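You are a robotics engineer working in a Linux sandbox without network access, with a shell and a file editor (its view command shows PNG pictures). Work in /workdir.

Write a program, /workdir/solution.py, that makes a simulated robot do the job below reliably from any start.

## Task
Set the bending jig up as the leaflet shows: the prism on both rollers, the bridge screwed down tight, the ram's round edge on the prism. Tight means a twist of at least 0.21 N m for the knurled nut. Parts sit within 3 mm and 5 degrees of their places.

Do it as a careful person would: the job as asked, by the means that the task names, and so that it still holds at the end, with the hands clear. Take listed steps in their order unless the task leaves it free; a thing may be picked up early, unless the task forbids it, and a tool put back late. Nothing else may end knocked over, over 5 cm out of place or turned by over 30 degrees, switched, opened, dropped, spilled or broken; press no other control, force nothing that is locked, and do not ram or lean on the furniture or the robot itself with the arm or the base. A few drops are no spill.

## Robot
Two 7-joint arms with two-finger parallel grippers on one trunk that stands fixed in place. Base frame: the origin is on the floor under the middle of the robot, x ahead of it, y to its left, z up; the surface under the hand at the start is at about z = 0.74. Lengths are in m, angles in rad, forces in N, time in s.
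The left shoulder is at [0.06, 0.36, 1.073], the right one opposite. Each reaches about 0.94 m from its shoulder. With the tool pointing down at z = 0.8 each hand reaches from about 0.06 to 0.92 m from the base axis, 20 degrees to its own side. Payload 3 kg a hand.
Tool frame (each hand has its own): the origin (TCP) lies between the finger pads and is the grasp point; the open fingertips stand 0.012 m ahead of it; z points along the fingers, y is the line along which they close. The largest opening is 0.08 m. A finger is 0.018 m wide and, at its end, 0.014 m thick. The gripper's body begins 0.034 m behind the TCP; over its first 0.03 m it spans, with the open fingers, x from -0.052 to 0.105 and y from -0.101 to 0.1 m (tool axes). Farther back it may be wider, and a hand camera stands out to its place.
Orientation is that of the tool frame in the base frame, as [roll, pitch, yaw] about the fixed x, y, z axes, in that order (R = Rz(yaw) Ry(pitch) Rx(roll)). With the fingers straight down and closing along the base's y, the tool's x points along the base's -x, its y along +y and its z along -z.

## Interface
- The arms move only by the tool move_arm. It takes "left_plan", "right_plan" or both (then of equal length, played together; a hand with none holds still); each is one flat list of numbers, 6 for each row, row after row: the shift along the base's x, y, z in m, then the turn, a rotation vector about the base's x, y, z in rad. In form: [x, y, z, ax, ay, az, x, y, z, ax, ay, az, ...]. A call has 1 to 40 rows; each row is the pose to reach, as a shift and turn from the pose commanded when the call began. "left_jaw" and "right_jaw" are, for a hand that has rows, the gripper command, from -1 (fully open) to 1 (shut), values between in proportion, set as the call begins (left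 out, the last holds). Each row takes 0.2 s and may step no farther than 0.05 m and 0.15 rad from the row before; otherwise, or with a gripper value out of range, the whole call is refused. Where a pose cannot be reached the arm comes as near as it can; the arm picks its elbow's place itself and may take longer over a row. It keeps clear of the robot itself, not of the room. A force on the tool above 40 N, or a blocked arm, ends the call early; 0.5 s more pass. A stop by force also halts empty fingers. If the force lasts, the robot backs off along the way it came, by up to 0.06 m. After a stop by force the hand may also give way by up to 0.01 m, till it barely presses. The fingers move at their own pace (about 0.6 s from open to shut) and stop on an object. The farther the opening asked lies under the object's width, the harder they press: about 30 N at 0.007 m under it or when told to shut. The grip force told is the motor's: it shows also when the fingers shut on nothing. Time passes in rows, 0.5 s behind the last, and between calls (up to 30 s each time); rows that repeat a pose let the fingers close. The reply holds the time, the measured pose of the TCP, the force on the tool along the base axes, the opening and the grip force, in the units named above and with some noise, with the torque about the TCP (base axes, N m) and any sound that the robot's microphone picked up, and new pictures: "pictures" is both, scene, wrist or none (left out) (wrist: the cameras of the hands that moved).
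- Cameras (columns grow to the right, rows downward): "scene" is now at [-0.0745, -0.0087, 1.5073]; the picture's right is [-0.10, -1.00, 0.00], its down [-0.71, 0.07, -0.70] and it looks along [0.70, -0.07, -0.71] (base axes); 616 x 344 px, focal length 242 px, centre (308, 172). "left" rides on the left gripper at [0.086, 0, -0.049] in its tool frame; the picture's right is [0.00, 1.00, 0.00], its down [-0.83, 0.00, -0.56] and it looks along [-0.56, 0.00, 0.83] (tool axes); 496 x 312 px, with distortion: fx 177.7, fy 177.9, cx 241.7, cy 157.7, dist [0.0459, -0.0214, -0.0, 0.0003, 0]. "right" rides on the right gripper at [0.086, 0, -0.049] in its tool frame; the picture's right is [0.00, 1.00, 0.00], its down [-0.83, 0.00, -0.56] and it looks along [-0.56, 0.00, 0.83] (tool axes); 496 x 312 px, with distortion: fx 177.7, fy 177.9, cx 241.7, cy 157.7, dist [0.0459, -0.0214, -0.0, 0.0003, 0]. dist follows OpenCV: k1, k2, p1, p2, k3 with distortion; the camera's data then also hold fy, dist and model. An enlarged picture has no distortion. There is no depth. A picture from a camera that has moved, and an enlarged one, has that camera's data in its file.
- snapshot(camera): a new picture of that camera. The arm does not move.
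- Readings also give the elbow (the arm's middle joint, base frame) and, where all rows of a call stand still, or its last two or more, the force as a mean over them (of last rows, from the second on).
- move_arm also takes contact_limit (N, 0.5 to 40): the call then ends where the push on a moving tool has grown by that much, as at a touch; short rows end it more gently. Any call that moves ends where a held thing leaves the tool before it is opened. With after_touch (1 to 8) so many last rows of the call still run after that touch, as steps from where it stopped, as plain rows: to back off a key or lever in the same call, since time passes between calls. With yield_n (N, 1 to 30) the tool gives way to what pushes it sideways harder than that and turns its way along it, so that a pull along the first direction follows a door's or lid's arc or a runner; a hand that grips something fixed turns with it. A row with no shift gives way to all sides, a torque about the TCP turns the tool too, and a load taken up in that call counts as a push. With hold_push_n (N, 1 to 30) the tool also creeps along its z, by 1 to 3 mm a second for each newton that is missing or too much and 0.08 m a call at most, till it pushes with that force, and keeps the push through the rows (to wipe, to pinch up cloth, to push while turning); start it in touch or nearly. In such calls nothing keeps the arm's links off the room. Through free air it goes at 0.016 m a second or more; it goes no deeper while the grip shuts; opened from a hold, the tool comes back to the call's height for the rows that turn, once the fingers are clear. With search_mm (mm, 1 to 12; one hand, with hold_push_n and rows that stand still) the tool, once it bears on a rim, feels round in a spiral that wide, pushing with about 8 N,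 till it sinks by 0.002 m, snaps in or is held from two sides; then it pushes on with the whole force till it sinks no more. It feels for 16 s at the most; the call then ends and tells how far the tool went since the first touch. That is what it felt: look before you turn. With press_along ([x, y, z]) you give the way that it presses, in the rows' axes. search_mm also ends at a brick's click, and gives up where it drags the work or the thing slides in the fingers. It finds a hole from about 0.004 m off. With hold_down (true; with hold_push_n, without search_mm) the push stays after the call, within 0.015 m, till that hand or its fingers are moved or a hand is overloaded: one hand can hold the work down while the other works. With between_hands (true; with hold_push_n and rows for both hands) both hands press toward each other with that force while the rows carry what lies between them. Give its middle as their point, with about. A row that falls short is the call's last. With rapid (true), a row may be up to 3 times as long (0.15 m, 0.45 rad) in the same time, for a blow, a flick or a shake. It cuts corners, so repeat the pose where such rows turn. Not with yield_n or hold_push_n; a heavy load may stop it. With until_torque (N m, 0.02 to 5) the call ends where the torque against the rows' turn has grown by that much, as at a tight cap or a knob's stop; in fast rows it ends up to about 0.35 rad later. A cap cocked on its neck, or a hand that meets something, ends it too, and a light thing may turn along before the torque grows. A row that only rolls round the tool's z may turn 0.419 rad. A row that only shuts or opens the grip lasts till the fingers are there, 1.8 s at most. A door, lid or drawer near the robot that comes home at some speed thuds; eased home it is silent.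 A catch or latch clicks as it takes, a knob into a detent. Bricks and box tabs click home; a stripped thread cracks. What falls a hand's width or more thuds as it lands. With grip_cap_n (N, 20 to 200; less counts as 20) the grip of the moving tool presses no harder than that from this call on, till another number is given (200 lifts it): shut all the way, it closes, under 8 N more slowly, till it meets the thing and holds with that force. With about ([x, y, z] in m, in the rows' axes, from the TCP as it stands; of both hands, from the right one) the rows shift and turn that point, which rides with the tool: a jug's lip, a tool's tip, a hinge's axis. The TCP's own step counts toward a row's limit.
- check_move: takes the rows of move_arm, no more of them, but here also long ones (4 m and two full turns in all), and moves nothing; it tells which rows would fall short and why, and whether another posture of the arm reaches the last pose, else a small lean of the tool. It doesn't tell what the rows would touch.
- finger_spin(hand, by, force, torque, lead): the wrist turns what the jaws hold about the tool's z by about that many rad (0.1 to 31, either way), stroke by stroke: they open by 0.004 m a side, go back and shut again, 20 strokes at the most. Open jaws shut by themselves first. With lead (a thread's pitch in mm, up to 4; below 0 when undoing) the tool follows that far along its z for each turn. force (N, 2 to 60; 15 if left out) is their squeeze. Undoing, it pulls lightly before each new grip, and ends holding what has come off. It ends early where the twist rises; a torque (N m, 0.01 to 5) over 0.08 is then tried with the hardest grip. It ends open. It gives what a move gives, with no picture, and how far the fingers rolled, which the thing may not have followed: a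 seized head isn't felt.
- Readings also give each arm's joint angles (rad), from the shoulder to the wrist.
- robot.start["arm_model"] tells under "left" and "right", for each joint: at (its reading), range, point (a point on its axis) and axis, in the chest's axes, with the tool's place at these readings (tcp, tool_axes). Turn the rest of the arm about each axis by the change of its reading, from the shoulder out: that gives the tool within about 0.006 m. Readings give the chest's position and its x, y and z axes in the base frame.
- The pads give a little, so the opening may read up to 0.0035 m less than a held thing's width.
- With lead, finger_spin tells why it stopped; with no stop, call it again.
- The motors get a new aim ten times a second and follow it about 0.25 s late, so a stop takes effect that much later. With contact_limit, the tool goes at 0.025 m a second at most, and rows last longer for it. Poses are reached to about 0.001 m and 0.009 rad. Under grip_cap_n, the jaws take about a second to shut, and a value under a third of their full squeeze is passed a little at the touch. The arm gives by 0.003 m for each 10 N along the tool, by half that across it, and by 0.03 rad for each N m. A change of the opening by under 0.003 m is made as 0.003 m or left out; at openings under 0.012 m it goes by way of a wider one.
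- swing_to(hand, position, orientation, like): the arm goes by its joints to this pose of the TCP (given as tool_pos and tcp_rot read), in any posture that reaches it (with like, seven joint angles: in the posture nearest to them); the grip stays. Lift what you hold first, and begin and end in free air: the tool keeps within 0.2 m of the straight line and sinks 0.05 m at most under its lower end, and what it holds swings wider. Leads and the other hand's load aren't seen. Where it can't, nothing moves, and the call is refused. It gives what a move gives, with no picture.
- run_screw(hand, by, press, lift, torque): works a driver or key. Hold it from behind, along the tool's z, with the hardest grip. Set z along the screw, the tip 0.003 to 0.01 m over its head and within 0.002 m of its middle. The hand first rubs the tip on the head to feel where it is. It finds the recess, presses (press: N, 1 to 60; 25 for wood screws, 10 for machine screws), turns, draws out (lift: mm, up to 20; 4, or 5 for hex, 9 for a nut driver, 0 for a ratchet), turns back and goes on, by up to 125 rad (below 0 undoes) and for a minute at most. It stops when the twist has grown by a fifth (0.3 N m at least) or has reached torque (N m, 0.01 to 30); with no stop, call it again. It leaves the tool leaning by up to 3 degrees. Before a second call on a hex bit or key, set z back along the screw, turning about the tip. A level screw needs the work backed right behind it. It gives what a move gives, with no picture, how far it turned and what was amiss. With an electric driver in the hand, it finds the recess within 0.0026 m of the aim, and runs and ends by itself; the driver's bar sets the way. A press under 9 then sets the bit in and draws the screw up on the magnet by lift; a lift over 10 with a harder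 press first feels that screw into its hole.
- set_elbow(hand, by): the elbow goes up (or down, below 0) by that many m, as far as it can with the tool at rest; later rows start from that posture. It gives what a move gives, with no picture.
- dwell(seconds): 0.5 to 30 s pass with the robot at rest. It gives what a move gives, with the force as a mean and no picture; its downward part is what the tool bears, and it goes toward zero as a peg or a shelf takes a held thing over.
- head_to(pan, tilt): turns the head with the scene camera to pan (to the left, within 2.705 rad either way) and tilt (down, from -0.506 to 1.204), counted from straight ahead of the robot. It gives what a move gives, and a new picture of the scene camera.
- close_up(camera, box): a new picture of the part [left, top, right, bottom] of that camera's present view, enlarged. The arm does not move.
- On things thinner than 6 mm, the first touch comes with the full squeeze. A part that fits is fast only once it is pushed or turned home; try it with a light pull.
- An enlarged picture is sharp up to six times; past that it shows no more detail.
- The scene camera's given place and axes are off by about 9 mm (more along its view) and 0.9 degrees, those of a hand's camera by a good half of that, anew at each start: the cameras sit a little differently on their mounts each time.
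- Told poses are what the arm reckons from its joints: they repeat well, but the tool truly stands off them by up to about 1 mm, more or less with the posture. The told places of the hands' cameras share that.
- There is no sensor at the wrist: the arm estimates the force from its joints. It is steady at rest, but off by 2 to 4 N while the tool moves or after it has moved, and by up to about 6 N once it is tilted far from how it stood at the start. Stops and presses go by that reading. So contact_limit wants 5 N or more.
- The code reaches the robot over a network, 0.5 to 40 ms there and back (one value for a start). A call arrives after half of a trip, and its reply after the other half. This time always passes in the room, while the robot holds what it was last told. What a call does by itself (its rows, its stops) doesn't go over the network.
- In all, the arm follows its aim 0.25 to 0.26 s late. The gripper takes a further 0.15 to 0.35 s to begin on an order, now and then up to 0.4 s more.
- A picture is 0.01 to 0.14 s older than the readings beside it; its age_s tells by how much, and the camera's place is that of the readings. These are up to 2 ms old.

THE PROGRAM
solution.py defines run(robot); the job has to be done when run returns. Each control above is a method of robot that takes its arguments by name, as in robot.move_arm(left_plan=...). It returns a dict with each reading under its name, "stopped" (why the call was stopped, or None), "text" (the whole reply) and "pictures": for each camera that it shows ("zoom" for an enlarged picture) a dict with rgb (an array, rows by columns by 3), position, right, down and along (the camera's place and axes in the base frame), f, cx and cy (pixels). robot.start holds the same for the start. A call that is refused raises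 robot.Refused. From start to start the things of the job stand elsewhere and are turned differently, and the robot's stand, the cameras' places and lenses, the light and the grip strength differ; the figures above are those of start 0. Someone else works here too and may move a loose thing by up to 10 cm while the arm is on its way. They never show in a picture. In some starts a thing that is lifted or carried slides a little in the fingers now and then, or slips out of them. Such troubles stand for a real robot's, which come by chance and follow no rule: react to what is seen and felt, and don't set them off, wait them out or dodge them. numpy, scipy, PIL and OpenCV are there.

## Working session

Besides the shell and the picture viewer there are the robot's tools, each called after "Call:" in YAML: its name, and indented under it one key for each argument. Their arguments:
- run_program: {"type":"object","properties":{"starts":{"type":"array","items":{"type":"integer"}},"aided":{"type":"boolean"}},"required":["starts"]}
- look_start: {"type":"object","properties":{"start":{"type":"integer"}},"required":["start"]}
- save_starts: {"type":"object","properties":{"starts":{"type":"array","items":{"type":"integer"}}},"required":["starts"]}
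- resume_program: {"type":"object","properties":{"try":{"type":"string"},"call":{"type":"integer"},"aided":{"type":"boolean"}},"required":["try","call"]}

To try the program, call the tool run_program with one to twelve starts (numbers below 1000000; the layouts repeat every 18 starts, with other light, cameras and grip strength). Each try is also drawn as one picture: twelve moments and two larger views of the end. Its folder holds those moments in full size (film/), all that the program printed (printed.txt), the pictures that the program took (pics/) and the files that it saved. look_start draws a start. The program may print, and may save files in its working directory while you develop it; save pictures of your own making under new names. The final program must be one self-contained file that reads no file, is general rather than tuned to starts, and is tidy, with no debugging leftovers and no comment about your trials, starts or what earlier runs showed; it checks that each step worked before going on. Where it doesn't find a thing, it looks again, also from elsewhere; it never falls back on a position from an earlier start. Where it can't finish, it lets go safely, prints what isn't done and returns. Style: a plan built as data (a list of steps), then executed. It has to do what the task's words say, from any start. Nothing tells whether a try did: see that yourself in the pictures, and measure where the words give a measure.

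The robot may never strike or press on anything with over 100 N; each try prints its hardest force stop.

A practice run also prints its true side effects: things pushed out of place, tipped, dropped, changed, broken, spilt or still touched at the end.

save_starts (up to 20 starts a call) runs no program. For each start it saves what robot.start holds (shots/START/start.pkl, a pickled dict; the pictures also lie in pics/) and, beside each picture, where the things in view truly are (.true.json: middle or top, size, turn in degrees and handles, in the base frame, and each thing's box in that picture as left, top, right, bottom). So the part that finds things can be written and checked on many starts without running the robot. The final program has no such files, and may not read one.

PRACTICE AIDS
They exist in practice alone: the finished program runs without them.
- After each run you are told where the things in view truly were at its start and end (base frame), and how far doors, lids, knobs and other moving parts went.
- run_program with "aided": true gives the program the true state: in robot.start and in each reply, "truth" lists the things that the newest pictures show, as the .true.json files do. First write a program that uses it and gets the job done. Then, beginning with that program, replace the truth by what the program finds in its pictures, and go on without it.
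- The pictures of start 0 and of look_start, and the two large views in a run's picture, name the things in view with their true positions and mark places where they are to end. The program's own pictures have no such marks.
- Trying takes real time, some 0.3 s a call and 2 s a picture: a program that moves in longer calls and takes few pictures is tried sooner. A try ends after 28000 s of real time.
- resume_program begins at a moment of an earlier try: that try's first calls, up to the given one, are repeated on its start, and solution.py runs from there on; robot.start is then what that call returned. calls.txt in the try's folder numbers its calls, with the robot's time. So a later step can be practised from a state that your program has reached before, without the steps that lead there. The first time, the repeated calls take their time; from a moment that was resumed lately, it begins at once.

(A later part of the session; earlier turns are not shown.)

```bash
cd /workdir && cat src/d_arm.py
```

```text
# ---------------------------------------------------------------- the arm's links

UPRIGHT = np.array([0, 0, 0.4, 0, 0, 0, 0])  # the elbow is highest where the upper arm isn't rolled


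class Chain:
    """An arm's joints, from the model that the robot tells."""

    def __init__(self, start, hand):
        model = start["arm_model"][hand]
        chest = frame(start["chest position"], np.transpose(start["chest axes"]))
        self.at = np.array(model["at"], float)
        self.low, self.high = np.transpose(model["range"])
        self.axes = unit(np.array(model["axis"], float)) @ chest[:3, :3].T
        self.points = apply(chest, model["point"])
        self.tool = chest @ frame(model["tcp"], Rotation.from_matrix(np.transpose(model["tool_axes"])).as_matrix())
        self.shoulder = self.points[1]
        elbow, wrist, flange = self.points[3], self.points[5], apply(self.tool, -0.207 * Z)
        back = self.axes[4] * np.sign(self.axes[4] @ (elbow - wrist))
        balls = [(3, elbow, 0.085), (5, flange, 0.055), (5, wrist, 0.055), (5, apply(self.tool, -0.24 * Z), 0.05)]
        balls += [(4, wrist + s * back, 0.065) for s in (0.17, 0.24, 0.31)]
        balls += [(4, wrist + s * back + k * self.axes[5], 0.05) for s in (0, 0.08) for k in (-0.07, 0.07)]
        self.links, self.centres, self.radii = (np.array(v) for v in zip(*balls))
        self.side = 1 if hand == "left" else -1
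        self.sideways = max(0.7, (self.side * self.centres[:, 1] + self.radii).max() + 0.04)

    def moves(self, q):
        """How each link has moved from the model's posture."""
        moves, T = [], np.eye(4)
        for axis, point, angle in zip(self.axes, self.points, q - self.at):
            R = rot(axis * angle)
            T = T @ frame(point - R @ point, R)
            moves.append(T)
        return np.array(moves)

    def pose(self, q):
        return self.moves(q)[-1] @ self.tool

    def balls(self, q):
        moves = self.moves(q)[self.links]
        return np.einsum("nij,nj->ni", moves[:, :3, :3], self.centres) + moves[:, :3, 3]

    def slack(self, q):
        return np.minimum(q - self.low, self.high - q)

    def solve(self, q, goal, rounds=12, ease=0.0):
        """The joints nearest to q for a pose of the tool, or None; `ease` draws them off their stops, elbow up."""
        q = np.array(q, float)
        for i in range(rounds):
            moves = self.moves(q)
            T = moves[-1] @ self.tool
            error = np.r_[goal[:3, 3] - T[:3, 3], 0.3 * cv2.Rodrigues(goal[:3, :3] @ T[:3, :3].T)[0].ravel()]
            easing = ease > 0 and i < rounds - 8
            if np.linalg.norm(error) < 2e-4 and not easing:
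                return q
            axes = np.einsum("nij,nj->ni", moves[:, :3, :3], self.axes)
            points = np.einsum("nij,nj->ni", moves[:, :3, :3], self.points) + moves[:, :3, 3]
            J = np.hstack([np.cross(axes, T[:3, 3] - points), 0.3 * axes]).T
            drift = ease * easing * (np.exp(2 * (self.low - q)) - np.exp(2 * (q - self.high)) - UPRIGHT * q)
            for _ in range(2):
                step = drift + J.T @ np.linalg.solve(J @ J.T + 1e-4 * np.eye(6), error - J @ drift)
                stuck = (self.slack(q) < 1e-6) & (self.slack(q + step) < 0)
                if not stuck.any():
                    break
                J[:, stuck] = 0
            q = np.clip(q + step / max(1, np.abs(step).max() / 0.4), self.low, self.high)
        return None

    def follow(self, q, poses):
        """The joints along a row of poses, or None where the arm can't keep to it."""
        path = []
        for pose in poses:
            last, q = q, self.solve(q, pose)
            if q is None or np.abs(q - last).max() > 0.6:
                return None
            path.append(q)
        return path

    def eased(self, q, pose):
        """Joints with the elbow up and far from their stops, or None, and their pose: the given one, in free air."""
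        pose = raised(pose, max(pose[2, 3], LEVEL + 0.22))
        return self.solve(np.r_[q[0] + q[2], 0, 0, q[3:]], pose, rounds=60, ease=0.5), pose

    def span(self, poses):
        """How far from the shoulder the wrist has to be, at the least."""
        way = poses[..., :3, 3] - self.shoulder
        along = (way * poses[..., :3, 2]).sum(axis=-1)
        return np.hypot(along - 0.207, np.linalg.norm(np.cross(way, poses[..., :3, 2]), axis=-1) - 0.088)


# ---------------------------------------------------------------- keeping clear

class Room:
    """The table's top and the things that are known on it."""

    def __init__(self):
        self.area, self.things, self.jig = RANGE, [], None
        self.balks = []  # poses of the tool that something unknown has kept it from

    def loose(self, kind):
        return [t for t in self.things if t.kind == kind and t.seat is None]

    def besides(self, thing):
        return [t for t in self.things if t is not thing]

    def taken(self, thing, skip=None):
        """Whether another of its kind is already known to lie there."""
        return any(t.kind == thing.kind and np.linalg.norm(t.middle - thing.middle) < 0.015 for t in self.besides(skip))

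    def seated(self, kind):
        return [t for t in self.things if t.kind == kind and t.seat is not None]

    def swap(self, thing, new):
        self.things[self.things.index(thing)] = new
        return new

    def clearance(self, tool, parts, skip=(), most=0.02):
        """How near the parts that ride with the tool come to the table and the things."""
        for part in parts:
            pose = tool @ part.pose
            tips, (low, high) = apply(pose, part.shape.vertices), part.shape.bounds
            most = min(most, tips[:, 2].min() - LEVEL)
            for thing in self.things:
                T, berth = inv(pose) @ thing.pose, 0.005 * (thing.kind == "leaflet")
                hull, reach = apply(T, thing.shape.hull), most + berth
                if thing in skip or (hull.min(axis=0) > high + reach).any() or (hull.max(axis=0) < low - reach).any():
                    continue
                points = apply(T, thing.shape.skin)
                points = points[((points > low - reach) & (points < high + reach)).all(axis=1)]
                if len(points):
                    most = min(most, part.shape.distance(points).min() - berth, thing.distance(tips).min() - berth)
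                if most < 0:
                    return most
        return most

    def admits(self, chain, q):
        """Whether the arm's links keep off the table, the things, the room's side and the other hand at rest."""
        centres, radii = chain.balls(q), chain.radii + 0.01
        out, up = chain.side * centres[:, 1], centres[:, 2] - LEVEL
        if (up < radii).any() or (out + radii > chain.sideways).any() or (out - radii < -0.36).any():
            return False
        return all((thing.distance(centres) > radii).all() for thing in self.things)

    def follow(self, chain, q, poses):
        """The joints at the end of a row of poses, or None where the arm can't keep to it with room to spare."""
        path = chain.follow(q, poses)
        fine = path and all(chain.slack(p).min() > 0.03 and p[3] > 0.62 and self.admits(chain, p) for p in path)
        return path[-1] if fine else None


def glide(A, B, extra_turns):
    """Poses from A to B that turn about the vertical the short way round, and by some full turns more."""
    (yaw, lean), (yaw_b, lean_b) = yaw_and_lean(A), yaw_and_lean(B)
    by = (yaw_b - yaw + np.pi) % (2 * np.pi) - np.pi + 2 * np.pi * extra_turns
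    n = int(max(apart(A, B)[0] / 0.04, np.hypot(by, 1.2 * np.linalg.norm(lean_b - lean)) / 0.125)) + 1
    return [tool_pose(A[:3, 3] + s * (B[:3, 3] - A[:3, 3]), yaw + s * by, lean + s * (lean_b - lean))
            for s in np.arange(1, n + 1) / n]


def route(room, chain, q, start, goal, parts):
    """A way up, across and down that keeps clear, with the joints at its end; None if there is none."""
    def clear(poses, margin):
        return all(room.clearance(T, parts, most=margin) >= margin for T in poses)

    def high(poses):
        return all(apply(T @ p.pose, p.shape.vertices)[:, 2].min() > LEVEL + 0.05 for T in poses for p in parts)

    lower, upper = sorted((start[2, 3], goal[2, 3]))
    levels = [z for z in LEVEL + np.array([0.1, 0.15, 0.2, 0.25, 0.31]) if z > lower + 0.01]
    for z in sorted(levels + [lower, upper], key=lambda z: (z < upper, abs(z - upper))):
        A, B = raised(start, z), raised(goal, z)
        up, descent = (line(start, A) if z != start[2, 3] else []), (line(B, goal, 0.02) if z != goal[2, 3] else [])
        if not (high([A, B]) and clear([A, B], 0.01)):
            continue
        if not clear(descent, 0.002):
            return None
        top = room.follow(chain, q, up) if up else q
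        if top is None:
            continue
        for inward in (0, 0.12):
            for turns in sorted((0, -1, 1), key=lambda k: len(glide(A, B, k)))[:2]:
                across = glide(A, B, turns)
                bulge = inward * np.sin(np.linspace(0, np.pi, len(across) + 1)[1:])
                across = [shift(-b) @ T for b, T in zip(bulge, across)]
                across = [T for P, Q in zip([A] + across, across) for T in line(P, Q, 0.048)]
                end = room.follow(chain, top, across + descent)
                if end is not None and high(across) and clear(across, 0.01):
                    return up + across + descent, end
    return None


# ---------------------------------------------------------------- driving an arm

class Trouble(Exception):
    """A step didn't come out as meant."""


class Arm:
    def __init__(self, robot, hand, room):
        self.robot, self.hand, self.room = robot, hand, room
        self.chain, self.camera = Chain(robot.start, hand), Camera(robot, hand)
        self.side = self.chain.side
        self.body = Thing("hand", body_shape(self.side), np.eye(4))
        self.rest = tool_pose((0.42, 0.5 * self.side, LEVEL + 0.28))
        self.home = self.chain.eased(self.chain.at, self.rest)
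        self.bias, self.jig, self.load, self.width = np.zeros(3), None, None, 0.0
        self.note(robot.start)
        self.aim = self.reading

    def note(self, reply):
        told = {key[len(self.hand) + 1:]: value for key, value in reply.items() if key.startswith(self.hand)}
        self.reading = frame(told["tool_pos"], Rotation.from_euler("xyz", told["tcp_rot"]).as_matrix())
        self.q, self.gap, self.stop = np.array(told["joint angles"]), told["finger_gap"], reply["stopped"]
        self.force, self.torque = np.array(told["wrist_force"]), np.array(told["torque"])

    @property
    def pose(self):
        return frame(self.bias) @ self.reading

    @property
    def wanted(self):
        return frame(self.bias) @ self.aim

    @property
    def holds(self):
        return self.gap > self.width - 0.006

    def parts(self, gap, load=None):
        """What rides with the tool, in its frame."""
        return [self.body, Thing("fingers", finger_shape(round(gap, 4)), np.eye(4))] + [load] * (load is not None)

    def move(self, poses, gap=None, **options):
        """Plays the poses as rows; tells whether the last one was reached."""
        poses = [frame(-self.bias) @ T for T in poses]
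        if gap is not None:
            options[self.hand + "_jaw"] = float(np.clip(1 - gap / 0.04, -1, 1))
        if apart(self.aim, poses[0])[0] > 0.045 or apart(self.aim, poses[0])[1] > 0.14:
            poses = line(self.aim, poses[0])[:-1] + poses
        for i in range(0, len(poses), 40):
            start, some = self.aim, poses[i:i + 40]
            rows = np.array([np.r_[T[:3, 3] - start[:3, 3], rotvec(T[:3, :3] @ start[:3, :3].T)] for T in some])
            for last, row in zip(rows[:, 3:], rows[1:, 3:]):
                if last @ row < -4:
                    row -= 2 * np.pi * unit(row)
            self.note(self.robot.move_arm(**{self.hand + "_plan": np.ravel(rows).tolist()}, **options))
            self.aim = some[-1]
            if self.stop and "on the row's line" in self.stop:
                way = unit(self.aim[:3, 3] - start[:3, 3])
                self.aim = frame(way * (way @ (self.reading - self.aim)[:3, 3])) @ self.aim
            distance, angle = apart(self.aim, self.reading)
            if distance > 0.0025 or angle > 0.025 or (self.stop and "measured one" in self.stop):
                self.aim = self.reading
            if self.stop or distance > 0.006 or angle > 0.06:
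                return False
        return True

    def go(self, goal, step=0.02, seen=None, **options):
        """Goes straight to the goal; told where the tool was seen to be, it makes up for that too."""
        goal = goal if seen is None else goal @ inv(seen) @ self.wanted
        return self.move(line(self.wanted, goal, step), **options)

    def jaws(self, gap):
        """Opens or shuts the fingers, and waits for them."""
        self.move([self.wanted], gap)

    def travel(self, goal, gap=None):
        """Goes up, across and down to the goal, with what the hand holds."""
        for posture in (None, self.chain.eased(self.q, self.pose), self.home):
            if posture:
                self.relax(*posture)
                self.jaws(gap)
            way = route(self.room, self.chain, self.q, self.pose, goal, self.parts(max(self.gap, gap or 0), self.load))
            if way:
                if not self.move(way[0] + [goal], gap):
                    raise Trouble(f"the {self.hand} arm stopped on its way ({self.stop})")
                return
        raise Trouble(f"the {self.hand} arm has no clear way")

    def relax(self, q, pose):
        """Lifts the tool into free air, and swings the arm to an easier posture."""
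        if self.move(line(self.pose, raised(self.pose, pose[2, 3])), contact_limit=15) and q is not None:
            angles = Rotation.from_matrix(pose[:3, :3]).as_euler("xyz")
            with contextlib.suppress(self.robot.Refused):
                self.note(self.robot.set_elbow(hand=self.hand, by=0.3))
            with contextlib.suppress(self.robot.Refused):
                self.note(self.robot.swing_to(hand=self.hand, position=pose[:3, 3].tolist(),
                                              orientation=angles.tolist(), like=q.tolist()))
            self.aim = self.reading

    def park(self):
        if apart(self.pose, self.rest)[0] > 0.02:
            self.travel(self.rest)

    def look(self, points=None):
        """A picture of the hand's camera, which also tells the tool's place more truly than the readings do."""
        view = self.camera.take(points, self.pose @ CAMERA)
        tool = view.told @ inv(CAMERA)
        view.hand = [Thing("fingers", shape, tool) for shape in (finger_shape(round(self.gap, 4)), PALM)]
        self.bias += (0.5 if self.bias.any() else 1) * (tool[:3, 3] - self.pose[:3, 3])
        view.tool, view.closer = tool, self.look
        return view
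```

```bash
cd /workdir && cat src/g_job.py | head -330
```

```text
# ---------------------------------------------------------------- doing the job

TOUCH = 8.0
NUT_OPENING, NUT_TORQUE, NOTCH = 0.038, 0.25, 0.135


class Stance(NamedTuple):
    """How a hand stands round a nut."""
    arm: Arm
    seat: np.ndarray
    yaw: float
    pitch: float

    @property
    def pose(self):
        centre = apply(self.arm.room.jig.pose @ self.seat, 0.0115 * Z)
        return tool_pose(centre, self.yaw, -self.pitch * Y) @ shift(z=-HANDLING["nut"].back)

    def sweep(self, q, way):
        """This stance and the ones after it, a notch apart, as far as the arm can turn the hand one way."""
        arm, stances, hand = self.arm, [self], self.arm.parts(NUT_OPENING)
        for angle in way * np.arange(NOTCH, 5.0, NOTCH):
            stance = self._replace(yaw=self.yaw + angle)
            pose = stance.pose
            last, q = q, arm.room.follow(arm.chain, q, [pose])
            if q is None or arm.chain.span(pose) > LONGEST or arm.room.clearance(pose, hand, most=0.002) < 0.001:
                break
            if arm.chain.slack(q)[6] < min(0.3, arm.chain.slack(last)[6]):
                break
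            stances.append(stance)
        return stances


def choose_stance(arms, seat):
    """The arm, and the turn and pitch of its hand, for long strokes on a nut."""
    options = []
    for arm, pitch in itertools.product(arms, deg([0, 5, 10, 15, 20])):
        stances = [Stance(arm, seat, yaw, pitch) for yaw in deg(np.arange(-180, 180, 30))]
        costs = awkwardness(arm, np.array([stance.pose for stance in stances]))
        for k in np.argsort(costs)[:min(3, np.isfinite(costs).sum())]:
            q = arrives(arm, arm.q, arm.pose, stances[k].pose, 0.035, arm.parts(NUT_OPENING))
            if q is not None:
                notches = sum(len(stances[k].sweep(q, way)) - 1 for way in (-1, 1))
                parked = apart(arm.pose, arm.rest)[0] < 0.02
                options += [(costs[k] + 400 / notches + 10 * parked, stances[k])] if notches > 5 else []
                break
    if not options:
        raise Trouble("no hand has room to turn the nut")
    return min(options, key=lambda option: option[0])[1]


def swing(stances, quick, **options):
    """Turns a hand from the first stance through the others; tells whether it got there without meeting the torque."""
    arm, stride = stances[0].arm, 3 if quick and not stances[0].pitch else 1
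    free = arm.move([stance.pose for stance in stances[:0:-stride][::-1] or stances], **options)
    if not free and "torque" not in (arm.stop or ""):
        raise Trouble(f"the {arm.hand} hand is hindered round the nut ({arm.stop})")
    return free


class Job(Lookout):
    def goals(self, kind, seat):
        return self.room.jig.pose @ shift(z=HANDLING[kind].release) @ seat @ HANDLING[kind].alike

    def put(self, kind, seat):
        """Takes a part from where it lies and puts it on its seat in the jig."""
        arm = self.fetch(kind, seat)
        self.insert(arm, seat)
        part = self.let_go(arm, seat)
        fine, seen = self.inspect(arm, part)
        if not fine:
            self.room.swap(part, seen)
            raise Trouble(f"the {kind} doesn't sit right")

    def grip_for(self, parts, seat):
        kind = parts[0].kind
        return choose_grip(self.arms, parts, self.goals(kind, seat), HANDLING[kind].rise)

    def make_room(self, seats):
        """Moves out the parts that will be hard to take where they lie, once the jig is partly built."""
        room = self.room
        for n, (kind, seat) in enumerate(seats):
            for _ in range(10):
                things, gone = room.things, {earlier for earlier, _ in seats[:n]} - {kind}
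                room.things = [t for t in things if t.kind not in gone] + [Seated(k, room.jig, s) for k, s in seats[:n]]
                awkward = [part for part in room.loose(kind) if not self.grip_for([part], seat)]
                room.things = things
                if not awkward or not self.bring_out(awkward[0]):
                    break

    def bring_out(self, part):
        """Makes one move to get a part to lie where it's easier to take: a closer look, a lift or a push."""
        if not part.views and self.study(part) or on_edge(part) and self.nudge(part):
            return True
        goals = free_poses(self.room, part)
        grip = choose_grip(self.arms, [part], goals, 0.05, True)
        grip = grip or choose_draw(self.arms, part) or choose_slide(self.arms, part) or choose_shove(self.arms, part)
        if grip and self.hover(grip):
            if not grip.width:
                self.push(grip)
            elif self.take(grip):
                self.set_down(grip.arm, goals)
        return bool(grip)

    def nudge(self, part):
        """Pushes a part so that it comes to lie otherwise; tells whether there was a way to."""
        grip = choose_nudge(self.arms, part)
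        if grip:
            self.use(grip.arm)
            grip.arm.travel(shift(z=HOVER) @ grip.grasp, 0)
            self.push(grip)
        return bool(grip)

    def fetch(self, kind, seat):
        """Takes a part in a grip that can put it on its seat; gives the arm that holds it."""
        for n in range(14):
            parts = [part for part in self.room.loose(kind) if part.aloft] or self.room.loose(kind)
            if not parts:
                raise Trouble(f"no {kind} is in sight")
            grip = self.grip_for(parts, seat)
            if grip and self.hover(grip) and self.take(grip):
                return grip.arm
            hopeful = grip or any(self.bring_out(part) for part in parts)
            if (n == 7 or not hopeful) and not self.nudge(grip.part if grip else parts[0]) and not hopeful:
                break
        raise Trouble(f"the {kind} can't be taken where it lies")

    def hover(self, grip):
        """Goes over a part and looks; tells whether the grip still suits it."""
        self.use(grip.arm)
        grip.arm.travel(shift(z=HOVER) @ grip.grasp, grip.opening)
        meant = grip.grasp
        if not grip.part.views or self.hidden(grip.part, grip.arm.pose) < 0.5:
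            self.locate(grip.arm, grip.part)
        distance, angle = apart(meant, grip.grasp)
        return distance < 0.006 and angle < deg(6) and open_above(grip)

    def take(self, grip):
        """Comes down on a part and lifts it, if it still lies there; tells whether it did."""
        arm, part = grip.arm, grip.part
        arm.go(shift(z=HOVER) @ grip.grasp)
        arm.go(grip.grasp, 0.005, contact_limit=TOUCH)
        meant, view = grip.grasp, arm.look(part.hull)
        there = self.measure(part, view, [part]) and apart(meant, grip.grasp)[0] < 0.004
        if not there or apart(view.tool, grip.grasp)[0] > 0.0045:
            self.room.balks += [meant] * bool(there)
            arm.go(shift(z=HOVER) @ meant, 0.015)
            return False
        arm.go(raised(grip.grasp, view.tool[2, 3] + 0.001 * bool(arm.stop)), 0.002, view.tool, contact_limit=TOUCH)
        arm.jaws(0)
        if not -0.0045 < arm.gap - grip.width < 0.003:
            arm.jaws(grip.opening)
            arm.go(shift(z=HOVER) @ meant, 0.015)
            return False
        self.room.things.remove(part)
        arm.load, arm.width = part.at(inv(grip.pose)), grip.width
        if not arm.go(shift(z=HOVER) @ meant, 0.01):
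            raise Trouble(f"the {part.kind} didn't come up ({arm.stop})")
        self.measure_load(arm, arm.look(apply(arm.pose, arm.load.hull)))
        return True

    def push(self, grip):
        """Moves a part with shut fingers, by its top or from the side."""
        arm, part, way = grip.arm, grip.part, frame((grip.goal - grip.part.pose)[:3, 3])
        arm.go(shift(z=HOVER) @ grip.grasp)
        arm.jaws(0)
        if grip.bears:
            arm.go(shift(z=-0.012) @ grip.grasp, 0.004, contact_limit=TOUCH)
            if arm.stop and apart(arm.pose, grip.grasp)[0] < 0.009:
                arm.go(shift(*way[:2, 3]) @ arm.wanted, 0.005, hold_push_n=12, press_along=[0, 0, -1], contact_limit=20)
        elif arm.go(grip.grasp, 0.004, contact_limit=TOUCH):
            arm.go(way @ grip.grasp, 0.004, contact_limit=TOUCH)
        arm.go(shift(z=HOVER) @ frame(arm.pose[:3, 3], grip.grasp[:3, :3]), 0.01)
        if in_jig := on_plate(self.room, part):
            self.measure_jig(arm, [arm.look()])
            self.follow_jig(arm.jig)
        part.pose, part.views = shift(*(arm.pose - grip.grasp)[:2, 3]) @ part.pose, []
        if not ((in_jig or self.hidden(part, arm.pose) > 0.5) and self.study(part)):
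            self.locate(arm, part)

    def carry(self, arm, goals, rise):
        """Brings the load over the best of the goals; gives that goal's number."""
        for _, k in placings(arm, arm.load, arm.width, goals, least=-0.002):
            end = goals[k] @ inv(arm.load.pose)
            if arrives(arm, arm.q, arm.pose, end, rise, arm.parts(arm.gap, arm.load)) is not None:
                arm.travel(shift(z=rise) @ end)
                return k
        raise Trouble(f"the {arm.load.kind} can't be put down the way it lies in the hand")

    def aim(self, arm, seat):
        """Sets the load just over its seat, by the camera; gives the tool's pose for the seat."""
        handling = HANDLING[arm.load.kind]
        k, whole = self.carry(arm, self.goals(arm.load.kind, seat), handling.rise), arm.look()
        for n in range(6):
            goal = self.goals(arm.load.kind, seat)[k]
            view = arm.look(np.vstack([apply(arm.pose, arm.load.hull), arm.load.at(goal).hull]))
            self.measure_load(arm, view)
            self.measure_jig(arm, [view, whole])
            end = self.goals(arm.load.kind, seat)[k] @ inv(arm.load.pose)
            over = shift(z=handling.entry - handling.release) @ end
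            distance, angle = apart(view.tool, over)
            if angle > deg(8) or np.linalg.norm((view.tool - over)[:2, 3]) > 0.008:
                arm.go(shift(z=0.02) @ arm.pose, 0.01)
                k, whole = self.carry(arm, self.goals(arm.load.kind, seat), handling.rise), arm.look()
                continue
            if not arm.go(over, 0.004, view.tool, contact_limit=TOUCH):
                arm.go(shift(z=0.012) @ arm.pose)
            elif distance < 0.0008 + 0.0002 * n and angle < deg(1 + 0.1 * n):
                return end
        raise Trouble(f"the {arm.load.kind} doesn't come to rest over its seat")

    def insert(self, arm, seat):
        """Lowers the load till it bears on its seat."""
        handling = HANDLING[arm.load.kind]
        for offset in ((0, 0), (1, 0), (-1, 0), (0, 1), (0, -1)):
            end = self.aim(arm, seat)
            over = shift(*0.001 * np.array(offset)) @ arm.wanted
            arm.go(over)
            arm.go(shift(z=handling.release - handling.entry - handling.press) @ over, 0.002, contact_limit=TOUCH)
            if not arm.holds:
                raise Trouble(f"the {arm.load.kind} left the hand")
            if arm.pose[2, 3] - end[2, 3] < 0.003:
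                return
            arm.go(shift(z=0.012) @ over, 0.005)
        raise Trouble(f"the {arm.load.kind} doesn't go in")

    def let_go(self, arm, seat=None):
        """Opens the hand and lifts it clear; gives the part, which is known to lie there now."""
        part, arm.load = arm.load.at(arm.pose @ arm.load.pose), None
        if seat is not None:
            part = Seated(part.kind, self.room.jig, shift(z=HANDLING[part.kind].rest) @ seat)
        self.room.things.append(part)
        arm.move([arm.pose], arm.width + 0.008)
        arm.jaws(arm.width + 0.008)
        if not arm.go(shift(z=0.05) @ arm.wanted, 0.005, contact_limit=15):
            raise Trouble(f"the {arm.hand} hand didn't come clear of the {part.kind}")
        return part

    def set_down(self, arm, goals):
        """Lays the load on the table, in one of some poses."""
        goal = goals[self.carry(arm, goals, 0.05)]
        arm.go(shift(z=-0.055) @ arm.wanted, 0.004, contact_limit=TOUCH)
        self.let_go(arm).pose = goal

    def tighten(self, kind, seat):
        """Screws a nut down till it is seen on the bridge, and stroke after stroke meets the full torque at once.

        A pitched hand feels torque poorly, so it also does that the pads have gone on far past the thread's end.
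        """
        nut, stance = self.room.seated(kind)[-1], choose_stance(self.arms, seat)
        arm, turned, near_the_end, stops = stance.arm, 0.0, 0.0, 0
        self.use(arm)
        arm.travel(shift(z=0.035) @ stance.pose, NUT_OPENING)
        self.measure_jig(arm, [arm.look(), arm.look(nut.hull)])
        arm.go(shift(z=0.035) @ stance.pose)
        if not arm.go(stance.pose, 0.005, contact_limit=TOUCH):
            raise Trouble("the hand didn't come down round the nut")
        while stops < 3 and near_the_end < 24:
            if turned > 75:
                raise Trouble("the nut doesn't come down tight")
            back = stance.sweep(arm.q, 1)
            swing(back, True)
            self.follow_nut(arm, nut)
            height = nut.seat[2, 3] - seat[2, 3]
            stance, met = self.stroke(back[-1], not stops)
            turned += back[-1].yaw - stance.yaw
            near_the_end += (back[-1].yaw - stance.yaw) * (height < 0.0025)
            stops = 0 if met is None else stops + 1 if height < 0.0015 and met < 0.8 else 1
        arm.go(shift(z=0.04) @ stance.pose, 0.005, contact_limit=15)
        nut.seat = seat
        if not self.inspect(arm, nut)[0]:
            raise Trouble("the nut isn't down on the bridge")

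    def stroke(self, stance, quick):
        """Takes the nut, turns it and lets go; gives the stance then, and after what angle it met the torque, if so."""
        arm, stances, met = stance.arm, stance.sweep(stance.arm.q, -1), None
        arm.move([stance.pose])
        arm.jaws(0)
        if len(stances) < 3 or abs(arm.gap - 0.027) > 0.004:
            raise Trouble("the nut isn't between the pads")
        if not swing(stances, quick, until_torque=NUT_TORQUE):
            k = int(np.argmin([apart(arm.pose, later.pose)[1] for later in stances]))
            met, stances = k * NOTCH, stances[k:k + 10]
            swing(stances, False)  # on, with all the twist that the pads can give
        arm.move([stances[-1].pose], NUT_OPENING)
        arm.jaws(NUT_OPENING)
        return stances[-1], met

    def clear_away(self):
        """Empties the hands and takes them off the table."""
        for arm in self.arms:
            if arm.load and arm.holds:
                arm.go(shift(z=0.03) @ arm.pose, 0.005, contact_limit=20)
                with contextlib.suppress(Trouble):
                    self.set_down(arm, free_poses(self.room, arm.load.at(arm.pose @ arm.load.pose)))
            if arm.load and arm.holds:
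                self.set_down(arm, as_held(arm))
            arm.load = None
            if arm.gap < 0.03:
                arm.jaws(arm.gap + 0.01)
            if arm.pose[2, 3] < LEVEL + 0.2:
                arm.go(raised(arm.pose, LEVEL + 0.2), 0.01, contact_limit=15)
        self.use(None)

    def recover(self):
        """Clears the table of the hands, and finds the loose things anew."""
        self.clear_away()
        if all(arm.jig is not None for arm in self.arms):
            self.check_jig()
            self.survey(list(COUNTS)[2:])

    def attempt(self, step):
        """Does a step, and after a mishap looks round and does it anew; tells whether it came off."""
        for again in range(8):
            try:
                if again:
                    self.recover()
                step.action(self, *step.details)
                return True
            except Exception as trouble:
                print(f"{step.name}: {trouble}")
        return False


class Step(NamedTuple):
    name: str
    action: object
    details: tuple = ()
```

```bash
cd /workdir && cat src/g_job.py | tail -n +331
```

```text
    needed: bool = True


SEATS = {
    "right roller": ("roller", shift(SPAN_X, 0, ROLLER_Z)),
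    "left roller": ("roller", shift(-SPAN_X, 0, ROLLER_Z)),
    "prism": ("prism", shift(z=PRISM_Z)),
    "bridge": ("bridge", shift(z=BRIDGE_Z)),
    "far nut": ("nut", shift(0, POST_Y, NUT_Z)),
    "near nut": ("nut", shift(0, -POST_Y, NUT_Z)),
    "ram": ("ram", shift(z=RAM_Z)),
}
PLAN = [
    Step("find the things", Job.find_things),
    Step("bring the parts within reach", Job.make_room, (list(SEATS.values()),), needed=False),
    Step("lay the right roller in its saddle", Job.put, SEATS["right roller"]),
    Step("lay the left roller in its saddle", Job.put, SEATS["left roller"]),
    Step("lay the prism on the rollers", Job.put, SEATS["prism"]),
    Step("set the bridge on the posts", Job.put, SEATS["bridge"]),
    Step("set a nut on the far post", Job.put, SEATS["far nut"]),
    Step("screw the far nut tight", Job.tighten, SEATS["far nut"]),
    Step("set a nut on the near post", Job.put, SEATS["near nut"]),
    Step("screw the near nut tight", Job.tighten, SEATS["near nut"]),
    Step("stand the ram on the prism", Job.put, SEATS["ram"]),
    Step("take the hands clear", Job.clear_away),
]


def run(robot):
    job = Job(robot)
    for n, step in enumerate(PLAN):
        if not job.attempt(step) and step.needed:
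            job.attempt(Step("let go and take the hands clear", Job.clear_away))
            print("Not done:", "; ".join(later.name for later in PLAN[n:]))
            return
    print("The jig is set up.")
```

```bash
cd /workdir && cat src/f_look.py
```

```text
# ---------------------------------------------------------------- knowing where things are

COUNTS = {"jig": 1, "leaflet": 1, "board": 1, "holder": 1, "prism": 1, "bridge": 1, "ram": 1, "nut": 2, "roller": 2}
SMALL = ("ram", "nut", "roller")
SURE = dict.fromkeys(COUNTS, 1.15) | {"leaflet": 0.85}
STEADY, ANY_WAY = (0.003, 0.003, 0.001, 0.01, 0.01, 0.08), (0.005, 0.005, 0.007, 0.25, 0.25, 0.2)
ASTRAY = np.array([0.0025, 0.0025, 0.0015, 0.005, 0.005, 0.01])  # how far an arm's reckoning changes with its posture


def viewpoint(arm, point, yaw, z):
    """A pose of the tool at a height, from which its camera looks at a point."""
    for pitch in deg([0, 10, 20]):
        tool = tool_pose((0, 0, 0), yaw, -pitch * Y)
        way, eye = (tool @ CAMERA)[:3, 2:].T
        tool = frame(point - eye - way * (point[2] - z - eye[2]) / way[2]) @ tool
        if arm.chain.span(tool) < 0.7:
            break
    return tool


def misfit(thing, pose):
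    """The distance and the angle between a part and a pose, leaving aside turns that don't change it."""
    return np.linalg.norm(thing.middle - thing.at(pose).middle), apart(aligned(thing.kind, thing.pose, pose), pose)[1]


class Lookout:
    """Keeps the room's things in step with what the cameras show."""

    def __init__(self, robot):
        self.room, self.scene = Room(), Camera(robot, "scene")
        self.arms = [Arm(robot, hand, self.room) for hand in HANDS]
        self.phantoms = {kind: [] for kind in COUNTS}  # places where a closer look showed no such thing

    def use(self, arm):
        """Leaves the table to one arm, with the jig where that arm reckons it to stand."""
        for other in self.arms:
            if other is not arm:
                other.park()
        if arm is not None and arm.jig is not None:
            self.room.jig.pose = arm.jig

    def goes_to(self, arm, pose):
        """Takes an open hand to a pose, if it has a way there."""
        way = route(self.room, arm.chain, arm.q, arm.pose, pose, arm.parts(0.08))
        if way:
            self.use(arm)
            arm.travel(pose, 0.08)
        return bool(way)

    def views_from(self, arm, poses):
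        return (arm.look() for pose in poses if self.goes_to(arm, pose))

    def overview(self):
        self.use(None)
        return self.scene.take(corners((0.36, 1.0), (-0.5, 0.5), (LEVEL,)))

    def other_views(self):
        yield self.scene.take()
        for arm in self.arms:
            stops = ((0.4, 0.35, 0), (0.6, 0.35, 0), (0.62, 0.18, -50), (0.6, 0.05, 30), (0.4, 0.05, 0))
            yield from self.views_from(arm, [tool_pose((x, arm.side * y, LEVEL + 0.24), deg(arm.side * yaw))
                                             for x, y, yaw in stops])

    def missing(self, kinds):
        return [kind for kind in kinds if sum(t.kind == kind for t in self.room.things) < COUNTS[kind]]

    def survey(self, kinds):
        """Finds the things of some kinds anew: from above, and then from elsewhere."""
        first, room = self.overview(), self.room
        before = [t for t in room.things if t.kind in kinds and t.seat is None and not t.aloft]
        room.things, room.area = [t for t in room.things if t not in before], table_top(first)
        for view in itertools.chain([first], self.other_views()):
            for kind in self.missing(kinds):
                for thing in self.sightings(view, kind, [t for t in before if t.kind == kind]):
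                    room.things += [thing] * (not room.taken(thing))
                    if not self.missing([kind]):
                        break
            if not self.missing(kinds):
                break

    def sightings(self, view, kind, guesses):
        """The things of a kind that a view shows, the likeliest first; small ones have to show enlarged too."""
        for merit, thing in search(view, kind, self.room.things, self.room.area, guesses):
            if kind in SMALL and merit > SURE[kind] - 0.25:
                alike = [guess for guess in guesses if np.linalg.norm(guess.middle - thing.middle) < 0.02]
                closer, area = view.closer(thing.surroundings), around(thing.middle, 0.06)
                found = search(closer, kind, self.room.things, area, alike + [thing])
                merit, thing = next(m for m in found + [(0, thing)] if np.linalg.norm(m[1].middle - thing.middle) < 0.03)
            misled = sum(np.linalg.norm(phantom - thing.middle) < 0.02 for phantom in self.phantoms[kind])
            if merit > SURE[kind] + 0.3 * misled:
                yield thing

    def find_things(self):
        """Finds the jig, learns from it how the three cameras sit, and then finds all the rest."""
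        room, views = self.room, []
        self.survey(["jig", "leaflet"])
        if not room.loose("jig"):
            raise Trouble("the jig isn't in sight")
        jig = room.jig = room.loose("jig")[0]
        jig.pose = jig.pose @ turn(Z, np.pi * (jig.pose[0, 1] < 0))
        for arm in self.arms:
            arm.jig, arm.camera.mount.pose = None, np.eye(4)
            poses = [viewpoint(arm, jig.place + 0.03 * Z, deg(yaw - 20 * arm.side), LEVEL + 0.21)
                     for yaw in (0, -50, 50)]
            seen = list(self.views_from(arm, poses))
            if len(seen) < 2 or np.median(calibrate(seen, jig, room.besides(jig))) < 0.5:
                raise Trouble(f"the {arm.hand} camera doesn't show the jig well")
            arm.jig, views = jig.pose, views + seen
        calibrate([self.overview()], jig, [])
        self.survey(list(COUNTS)[1:])
        self.adjust(views)

    def adjust(self, views, skip=None):
        """Fits the things on the table to the views that show them from near by."""
        for thing in self.room.besides(skip):
            near = [view for view in views if view.inside(view.project(thing.hull)).mean() > 0.45
                    and thing.distance(view.pose[None, :3, 3]) < 0.33]
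            seen, others = thing.at(thing.pose), self.room.besides(thing)
            if not near or thing.aloft or thing.kind in ("jig", "leaflet"):
                continue
            if max(refine(seen, near, others, ON_TABLE, 3)) > 0.7:
                thing.pose = seen.pose
            elif thing.kind in ("board", "holder", "prism", "bridge"):
                for merit, seen in search(near[0], thing.kind, others, around(thing.middle, 0.2))[:1]:
                    thing.pose = seen.pose if merit > SURE[thing.kind] + 0.2 else thing.pose

    def hidden(self, part, tool):
        """The share of a part's upper half that other things hide from the camera, at a pose of the tool."""
        skin = apply(part.pose, part.shape.skin[::5])
        eye, upper = (tool @ CAMERA)[:3, 3], skin[skin[:, 2] > part.middle[2]]
        screened = [thing.hides(eye, upper) & (thing.distance(upper) > 0.001) for thing in self.room.besides(part)]
        return np.any(screened, axis=0).mean()

    def locate(self, arm, part):
        """Finds a part anew near where it was, and fits the things round it; one that doesn't show is forgotten."""
        view, others, found = arm.look(), self.room.besides(part), [part]
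        if not part.aloft:
            self.adjust([view], part)
            found = [thing for merit, thing in search(view, part.kind, others, around(part.middle, 0.15), [part])
                     if merit > SURE[part.kind] - 0.15 and not self.room.taken(thing, part)]
        if not found:
            self.phantoms[part.kind] += [part.middle] * (not part.checked)
            raise Trouble(f"the {part.kind} isn't where it was")
        seen = min(found, key=lambda thing: np.linalg.norm(thing.middle - part.middle))
        part.views *= bool(np.linalg.norm(seen.middle - part.middle) < 0.008)
        view = arm.look(seen.surroundings)
        closer = search(view, "nut", others, around(seen.middle, 0.03)) if part.kind == "nut" else []
        levels = [t for _, t in settle(seen, view.pose[:3, 3], others) if abs(t.bottom - seen.bottom) > 0.002]
        guesses = [seen] if part.aloft else [thing for _, thing in closer[:1]] + [seen] + levels
        if not self.measure(part, view, guesses):
            self.room.things = others if part.aloft else self.room.things
            raise Trouble(f"the {part.kind} doesn't show well")

    def study(self, part):
        """Looks at a part from two sides; tells whether a hand got to see it."""
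        for arm in sorted(self.arms, key=lambda arm: np.linalg.norm(arm.chain.shoulder - part.middle)):
            ahead, sides = heading(part.middle - arm.chain.shoulder), []
            for yaw, z in itertools.product(deg([-30, 30, 0, -60, 60]), (0.15, 0.19, 0.23)):
                pose = viewpoint(arm, part.middle, ahead + yaw, LEVEL + z)
                if yaw not in sides and self.hidden(part, pose) < 0.4 and self.goes_to(arm, pose):
                    self.locate(arm, part)
                    sides.append(yaw)
                if len(sides) == 2:
                    return True
        return bool(part.views)

    def measure(self, part, view, guesses):
        """Fits a part to a close view and to the last ones, as it lay or else any way; tells whether it's there."""
        others, fits = self.room.besides(part), []
        series = [(0, part.views[-2:] + [view])] + [(0.05, [view])] * bool(part.views)
        freedoms = (0, STEADY, 3), (0.08, ANY_WAY, 8)
        for (doubt, spread, starts), (alone, views), guess in itertools.product(freedoms, series, guesses):
            seen = part.at(guess.pose)
            support = refine(seen, views, others, spread, starts, widths=CLOSE)
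            sunk, way = max(LEVEL - seen.bottom, 0), view.pose[:3, 3] - seen.middle
            if min(support) > 0.5:
                fits.append((np.mean(support) - doubt - alone - 25 * sunk, frame(way * sunk / way[2]) @ seen.pose, views))
            if min(support) > (0.92 if part.kind == "nut" else 0.85) or max(support) < 0.2:
                break
        if fits:
            _, pose, part.views = max(fits, key=lambda found: found[0])
            part.pose, part.checked = aligned(part.kind, pose, part.pose), True
        return bool(fits)

    def measure_load(self, arm, view):
        """Fits what a hand holds to a view of its camera: as it was held, or else slid and swung ever farther."""
        pinch, fits = view.tool @ shift(z=0.005), []
        tries = (0.003, 0.15, 1, CLOSE[3:]), (0.003, 0.15, 4, CLOSE), (0.008, 0.45, 12, CLOSE), (0.012, 1.2, 40, CLOSE)
        for n, (slide, swing, starts, widths) in enumerate(tries):
            seen, spread = arm.load.at(view.tool @ arm.load.pose), (slide, 0.0005, slide, 0.02, swing, 0.02)
            support = refine(seen, [view], self.room.things, spread, starts, pinch, widths, least=0)[0]
            fits.append((support - 0.03 * n, seen.pose))
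            if max(merit for merit, _ in fits) > (0.8 if n else 0.88):
                break
        merit, pose = max(fits, key=lambda found: found[0])
        if merit < 0.55:
            raise Trouble(f"the {arm.load.kind} doesn't show in the {arm.hand} hand")
        arm.load.pose = inv(view.tool) @ pose

    def measure_jig(self, arm, views, skip=None):
        """Fits the jig to views of a hand's camera, with the help of the bridge and the nuts that are on it."""
        jig, about, fits = self.room.jig, arm.jig @ shift(z=0.06), []
        marks = [thing for thing in self.room.seated("bridge") + self.room.seated("nut") if thing is not skip]
        others = self.room.things + ([arm.load.at(views[0].tool @ arm.load.pose)] if arm.load else [])
        for doubt, scale, starts, widths in ((0, 1, 4, CLOSE), (0.05, 3, 24, WIDE[:2] + CLOSE[1:])):
            jig.pose = arm.jig
            support = np.mean(refine(jig, views, others, scale * ASTRAY, starts, about, widths, marks, 0))
            fits.append((support - doubt, jig.pose))
            if support > 0.7:
                break
        support, jig.pose = max(fits, key=lambda found: found[0])
        if support < 0.4:
            raise Trouble("the jig doesn't show where it stood")
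        if arm.load and arm.load.kind == "nut":  # the bridge has some play on the posts
            refine(jig, views, others, ASTRAY / 5, 1, about, CLOSE[2:])

    def follow_jig(self, before):
        """Takes over, for both arms, how the jig is seen to have moved along the table."""
        change = inv(before) @ self.room.jig.pose
        for arm in self.arms:
            arm.jig = arm.jig @ shift(*change[:2, 3]) @ turn(Z, heading(change[:, 0]))

    def check_jig(self):
        """Looks from above whether the jig has been pushed, with all that sits in it."""
        view, jig, before, fits = self.overview(), self.room.jig, self.arms[-1].jig, []
        marks = [thing for thing in self.room.things if thing.seat is not None]
        found = search(view, "jig", self.room.loose("leaflet"), around(jig.place, 0.25))
        guesses = [(before, 0.3, 0), (before, 1, 0.1)] + [(aligned("jig", t.pose, before), 1, 0.1) for _, t in found[:1]]
        for jig.pose, scale, doubt in guesses:
            spread = scale * np.array([0.01, 0.01, 0, 0, 0, 0.15])
            support = refine(jig, [view], self.room.things, spread, 8, None, WIDE, marks, 0)[0]
            fits.append((support - doubt, jig.pose))
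        jig.pose = max(fits, key=lambda found: found[0])[1]
        distance, angle = apart(jig.pose, before)
        if distance > 0.004 or angle > deg(2):
            self.follow_jig(before)
        jig.pose = self.arms[-1].jig

    def inspect(self, arm, part):
        """Looks at a part in the jig; tells whether it lies on its seat, and gives it as it is seen."""
        views = [arm.look(), arm.look(part.hull)]
        self.measure_jig(arm, views, part)
        self.follow_jig(arm.jig)
        if part.kind == "roller" and (snagged := self.snagged(part, views[1])):
            return False, snagged
        seen, spread = part.at(part.pose), (0.001, 0.001, 0.004, 0.03, 0.03, 0.03)
        support = refine(seen, views, self.room.besides(part), spread, 4, widths=CLOSE)
        distance, angle = misfit(seen, part.pose)
        return max(support) > 0.5 and distance < 0.0028 and angle < deg(5), seen

    def snagged(self, roller, view):
        """The roller with one end on a stop of its saddle, if its ends look like that rather than seated."""
        fits, spread = [], (0.0005, 0.0005, 0.0004, 0.006, 0, 0.01)
        for k in (0, -1, 1):
            pose = roller.pose @ shift(0, 0.0022 * k, 0.0036 * abs(k)) @ turn(X, 0.122 * k)
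            ends = Thing("roller", roller_shape(sides=False), pose)
            support = refine(ends, [view], self.room.besides(roller), spread, 6, pose, CLOSE[1:], least=0)[0]
            fits.append((support - 0.1 * abs(k), roller.at(ends.pose) if k else None))
        return max(fits, key=lambda found: found[0])[1]

    def follow_nut(self, arm, nut):
        """Sees, from the hand that stands round a nut, where its post is and how far down it has come."""
        seen, view = nut.at(nut.pose), arm.look(nut.surroundings)
        if refine(seen, [view], self.room.besides(nut), (0.002, 0.002, 0.003, 0, 0, 0), 6, widths=CLOSE)[0] > 0.6:
            x, y, z = seen.place - nut.place
            nut.jig.pose, nut.seat = shift(x, y) @ nut.jig.pose, shift(z=z) @ nut.seat
        if np.linalg.norm((nut.jig.pose - arm.jig)[:2, 3]) > 0.008:
            raise Trouble("the jig has shifted")
```

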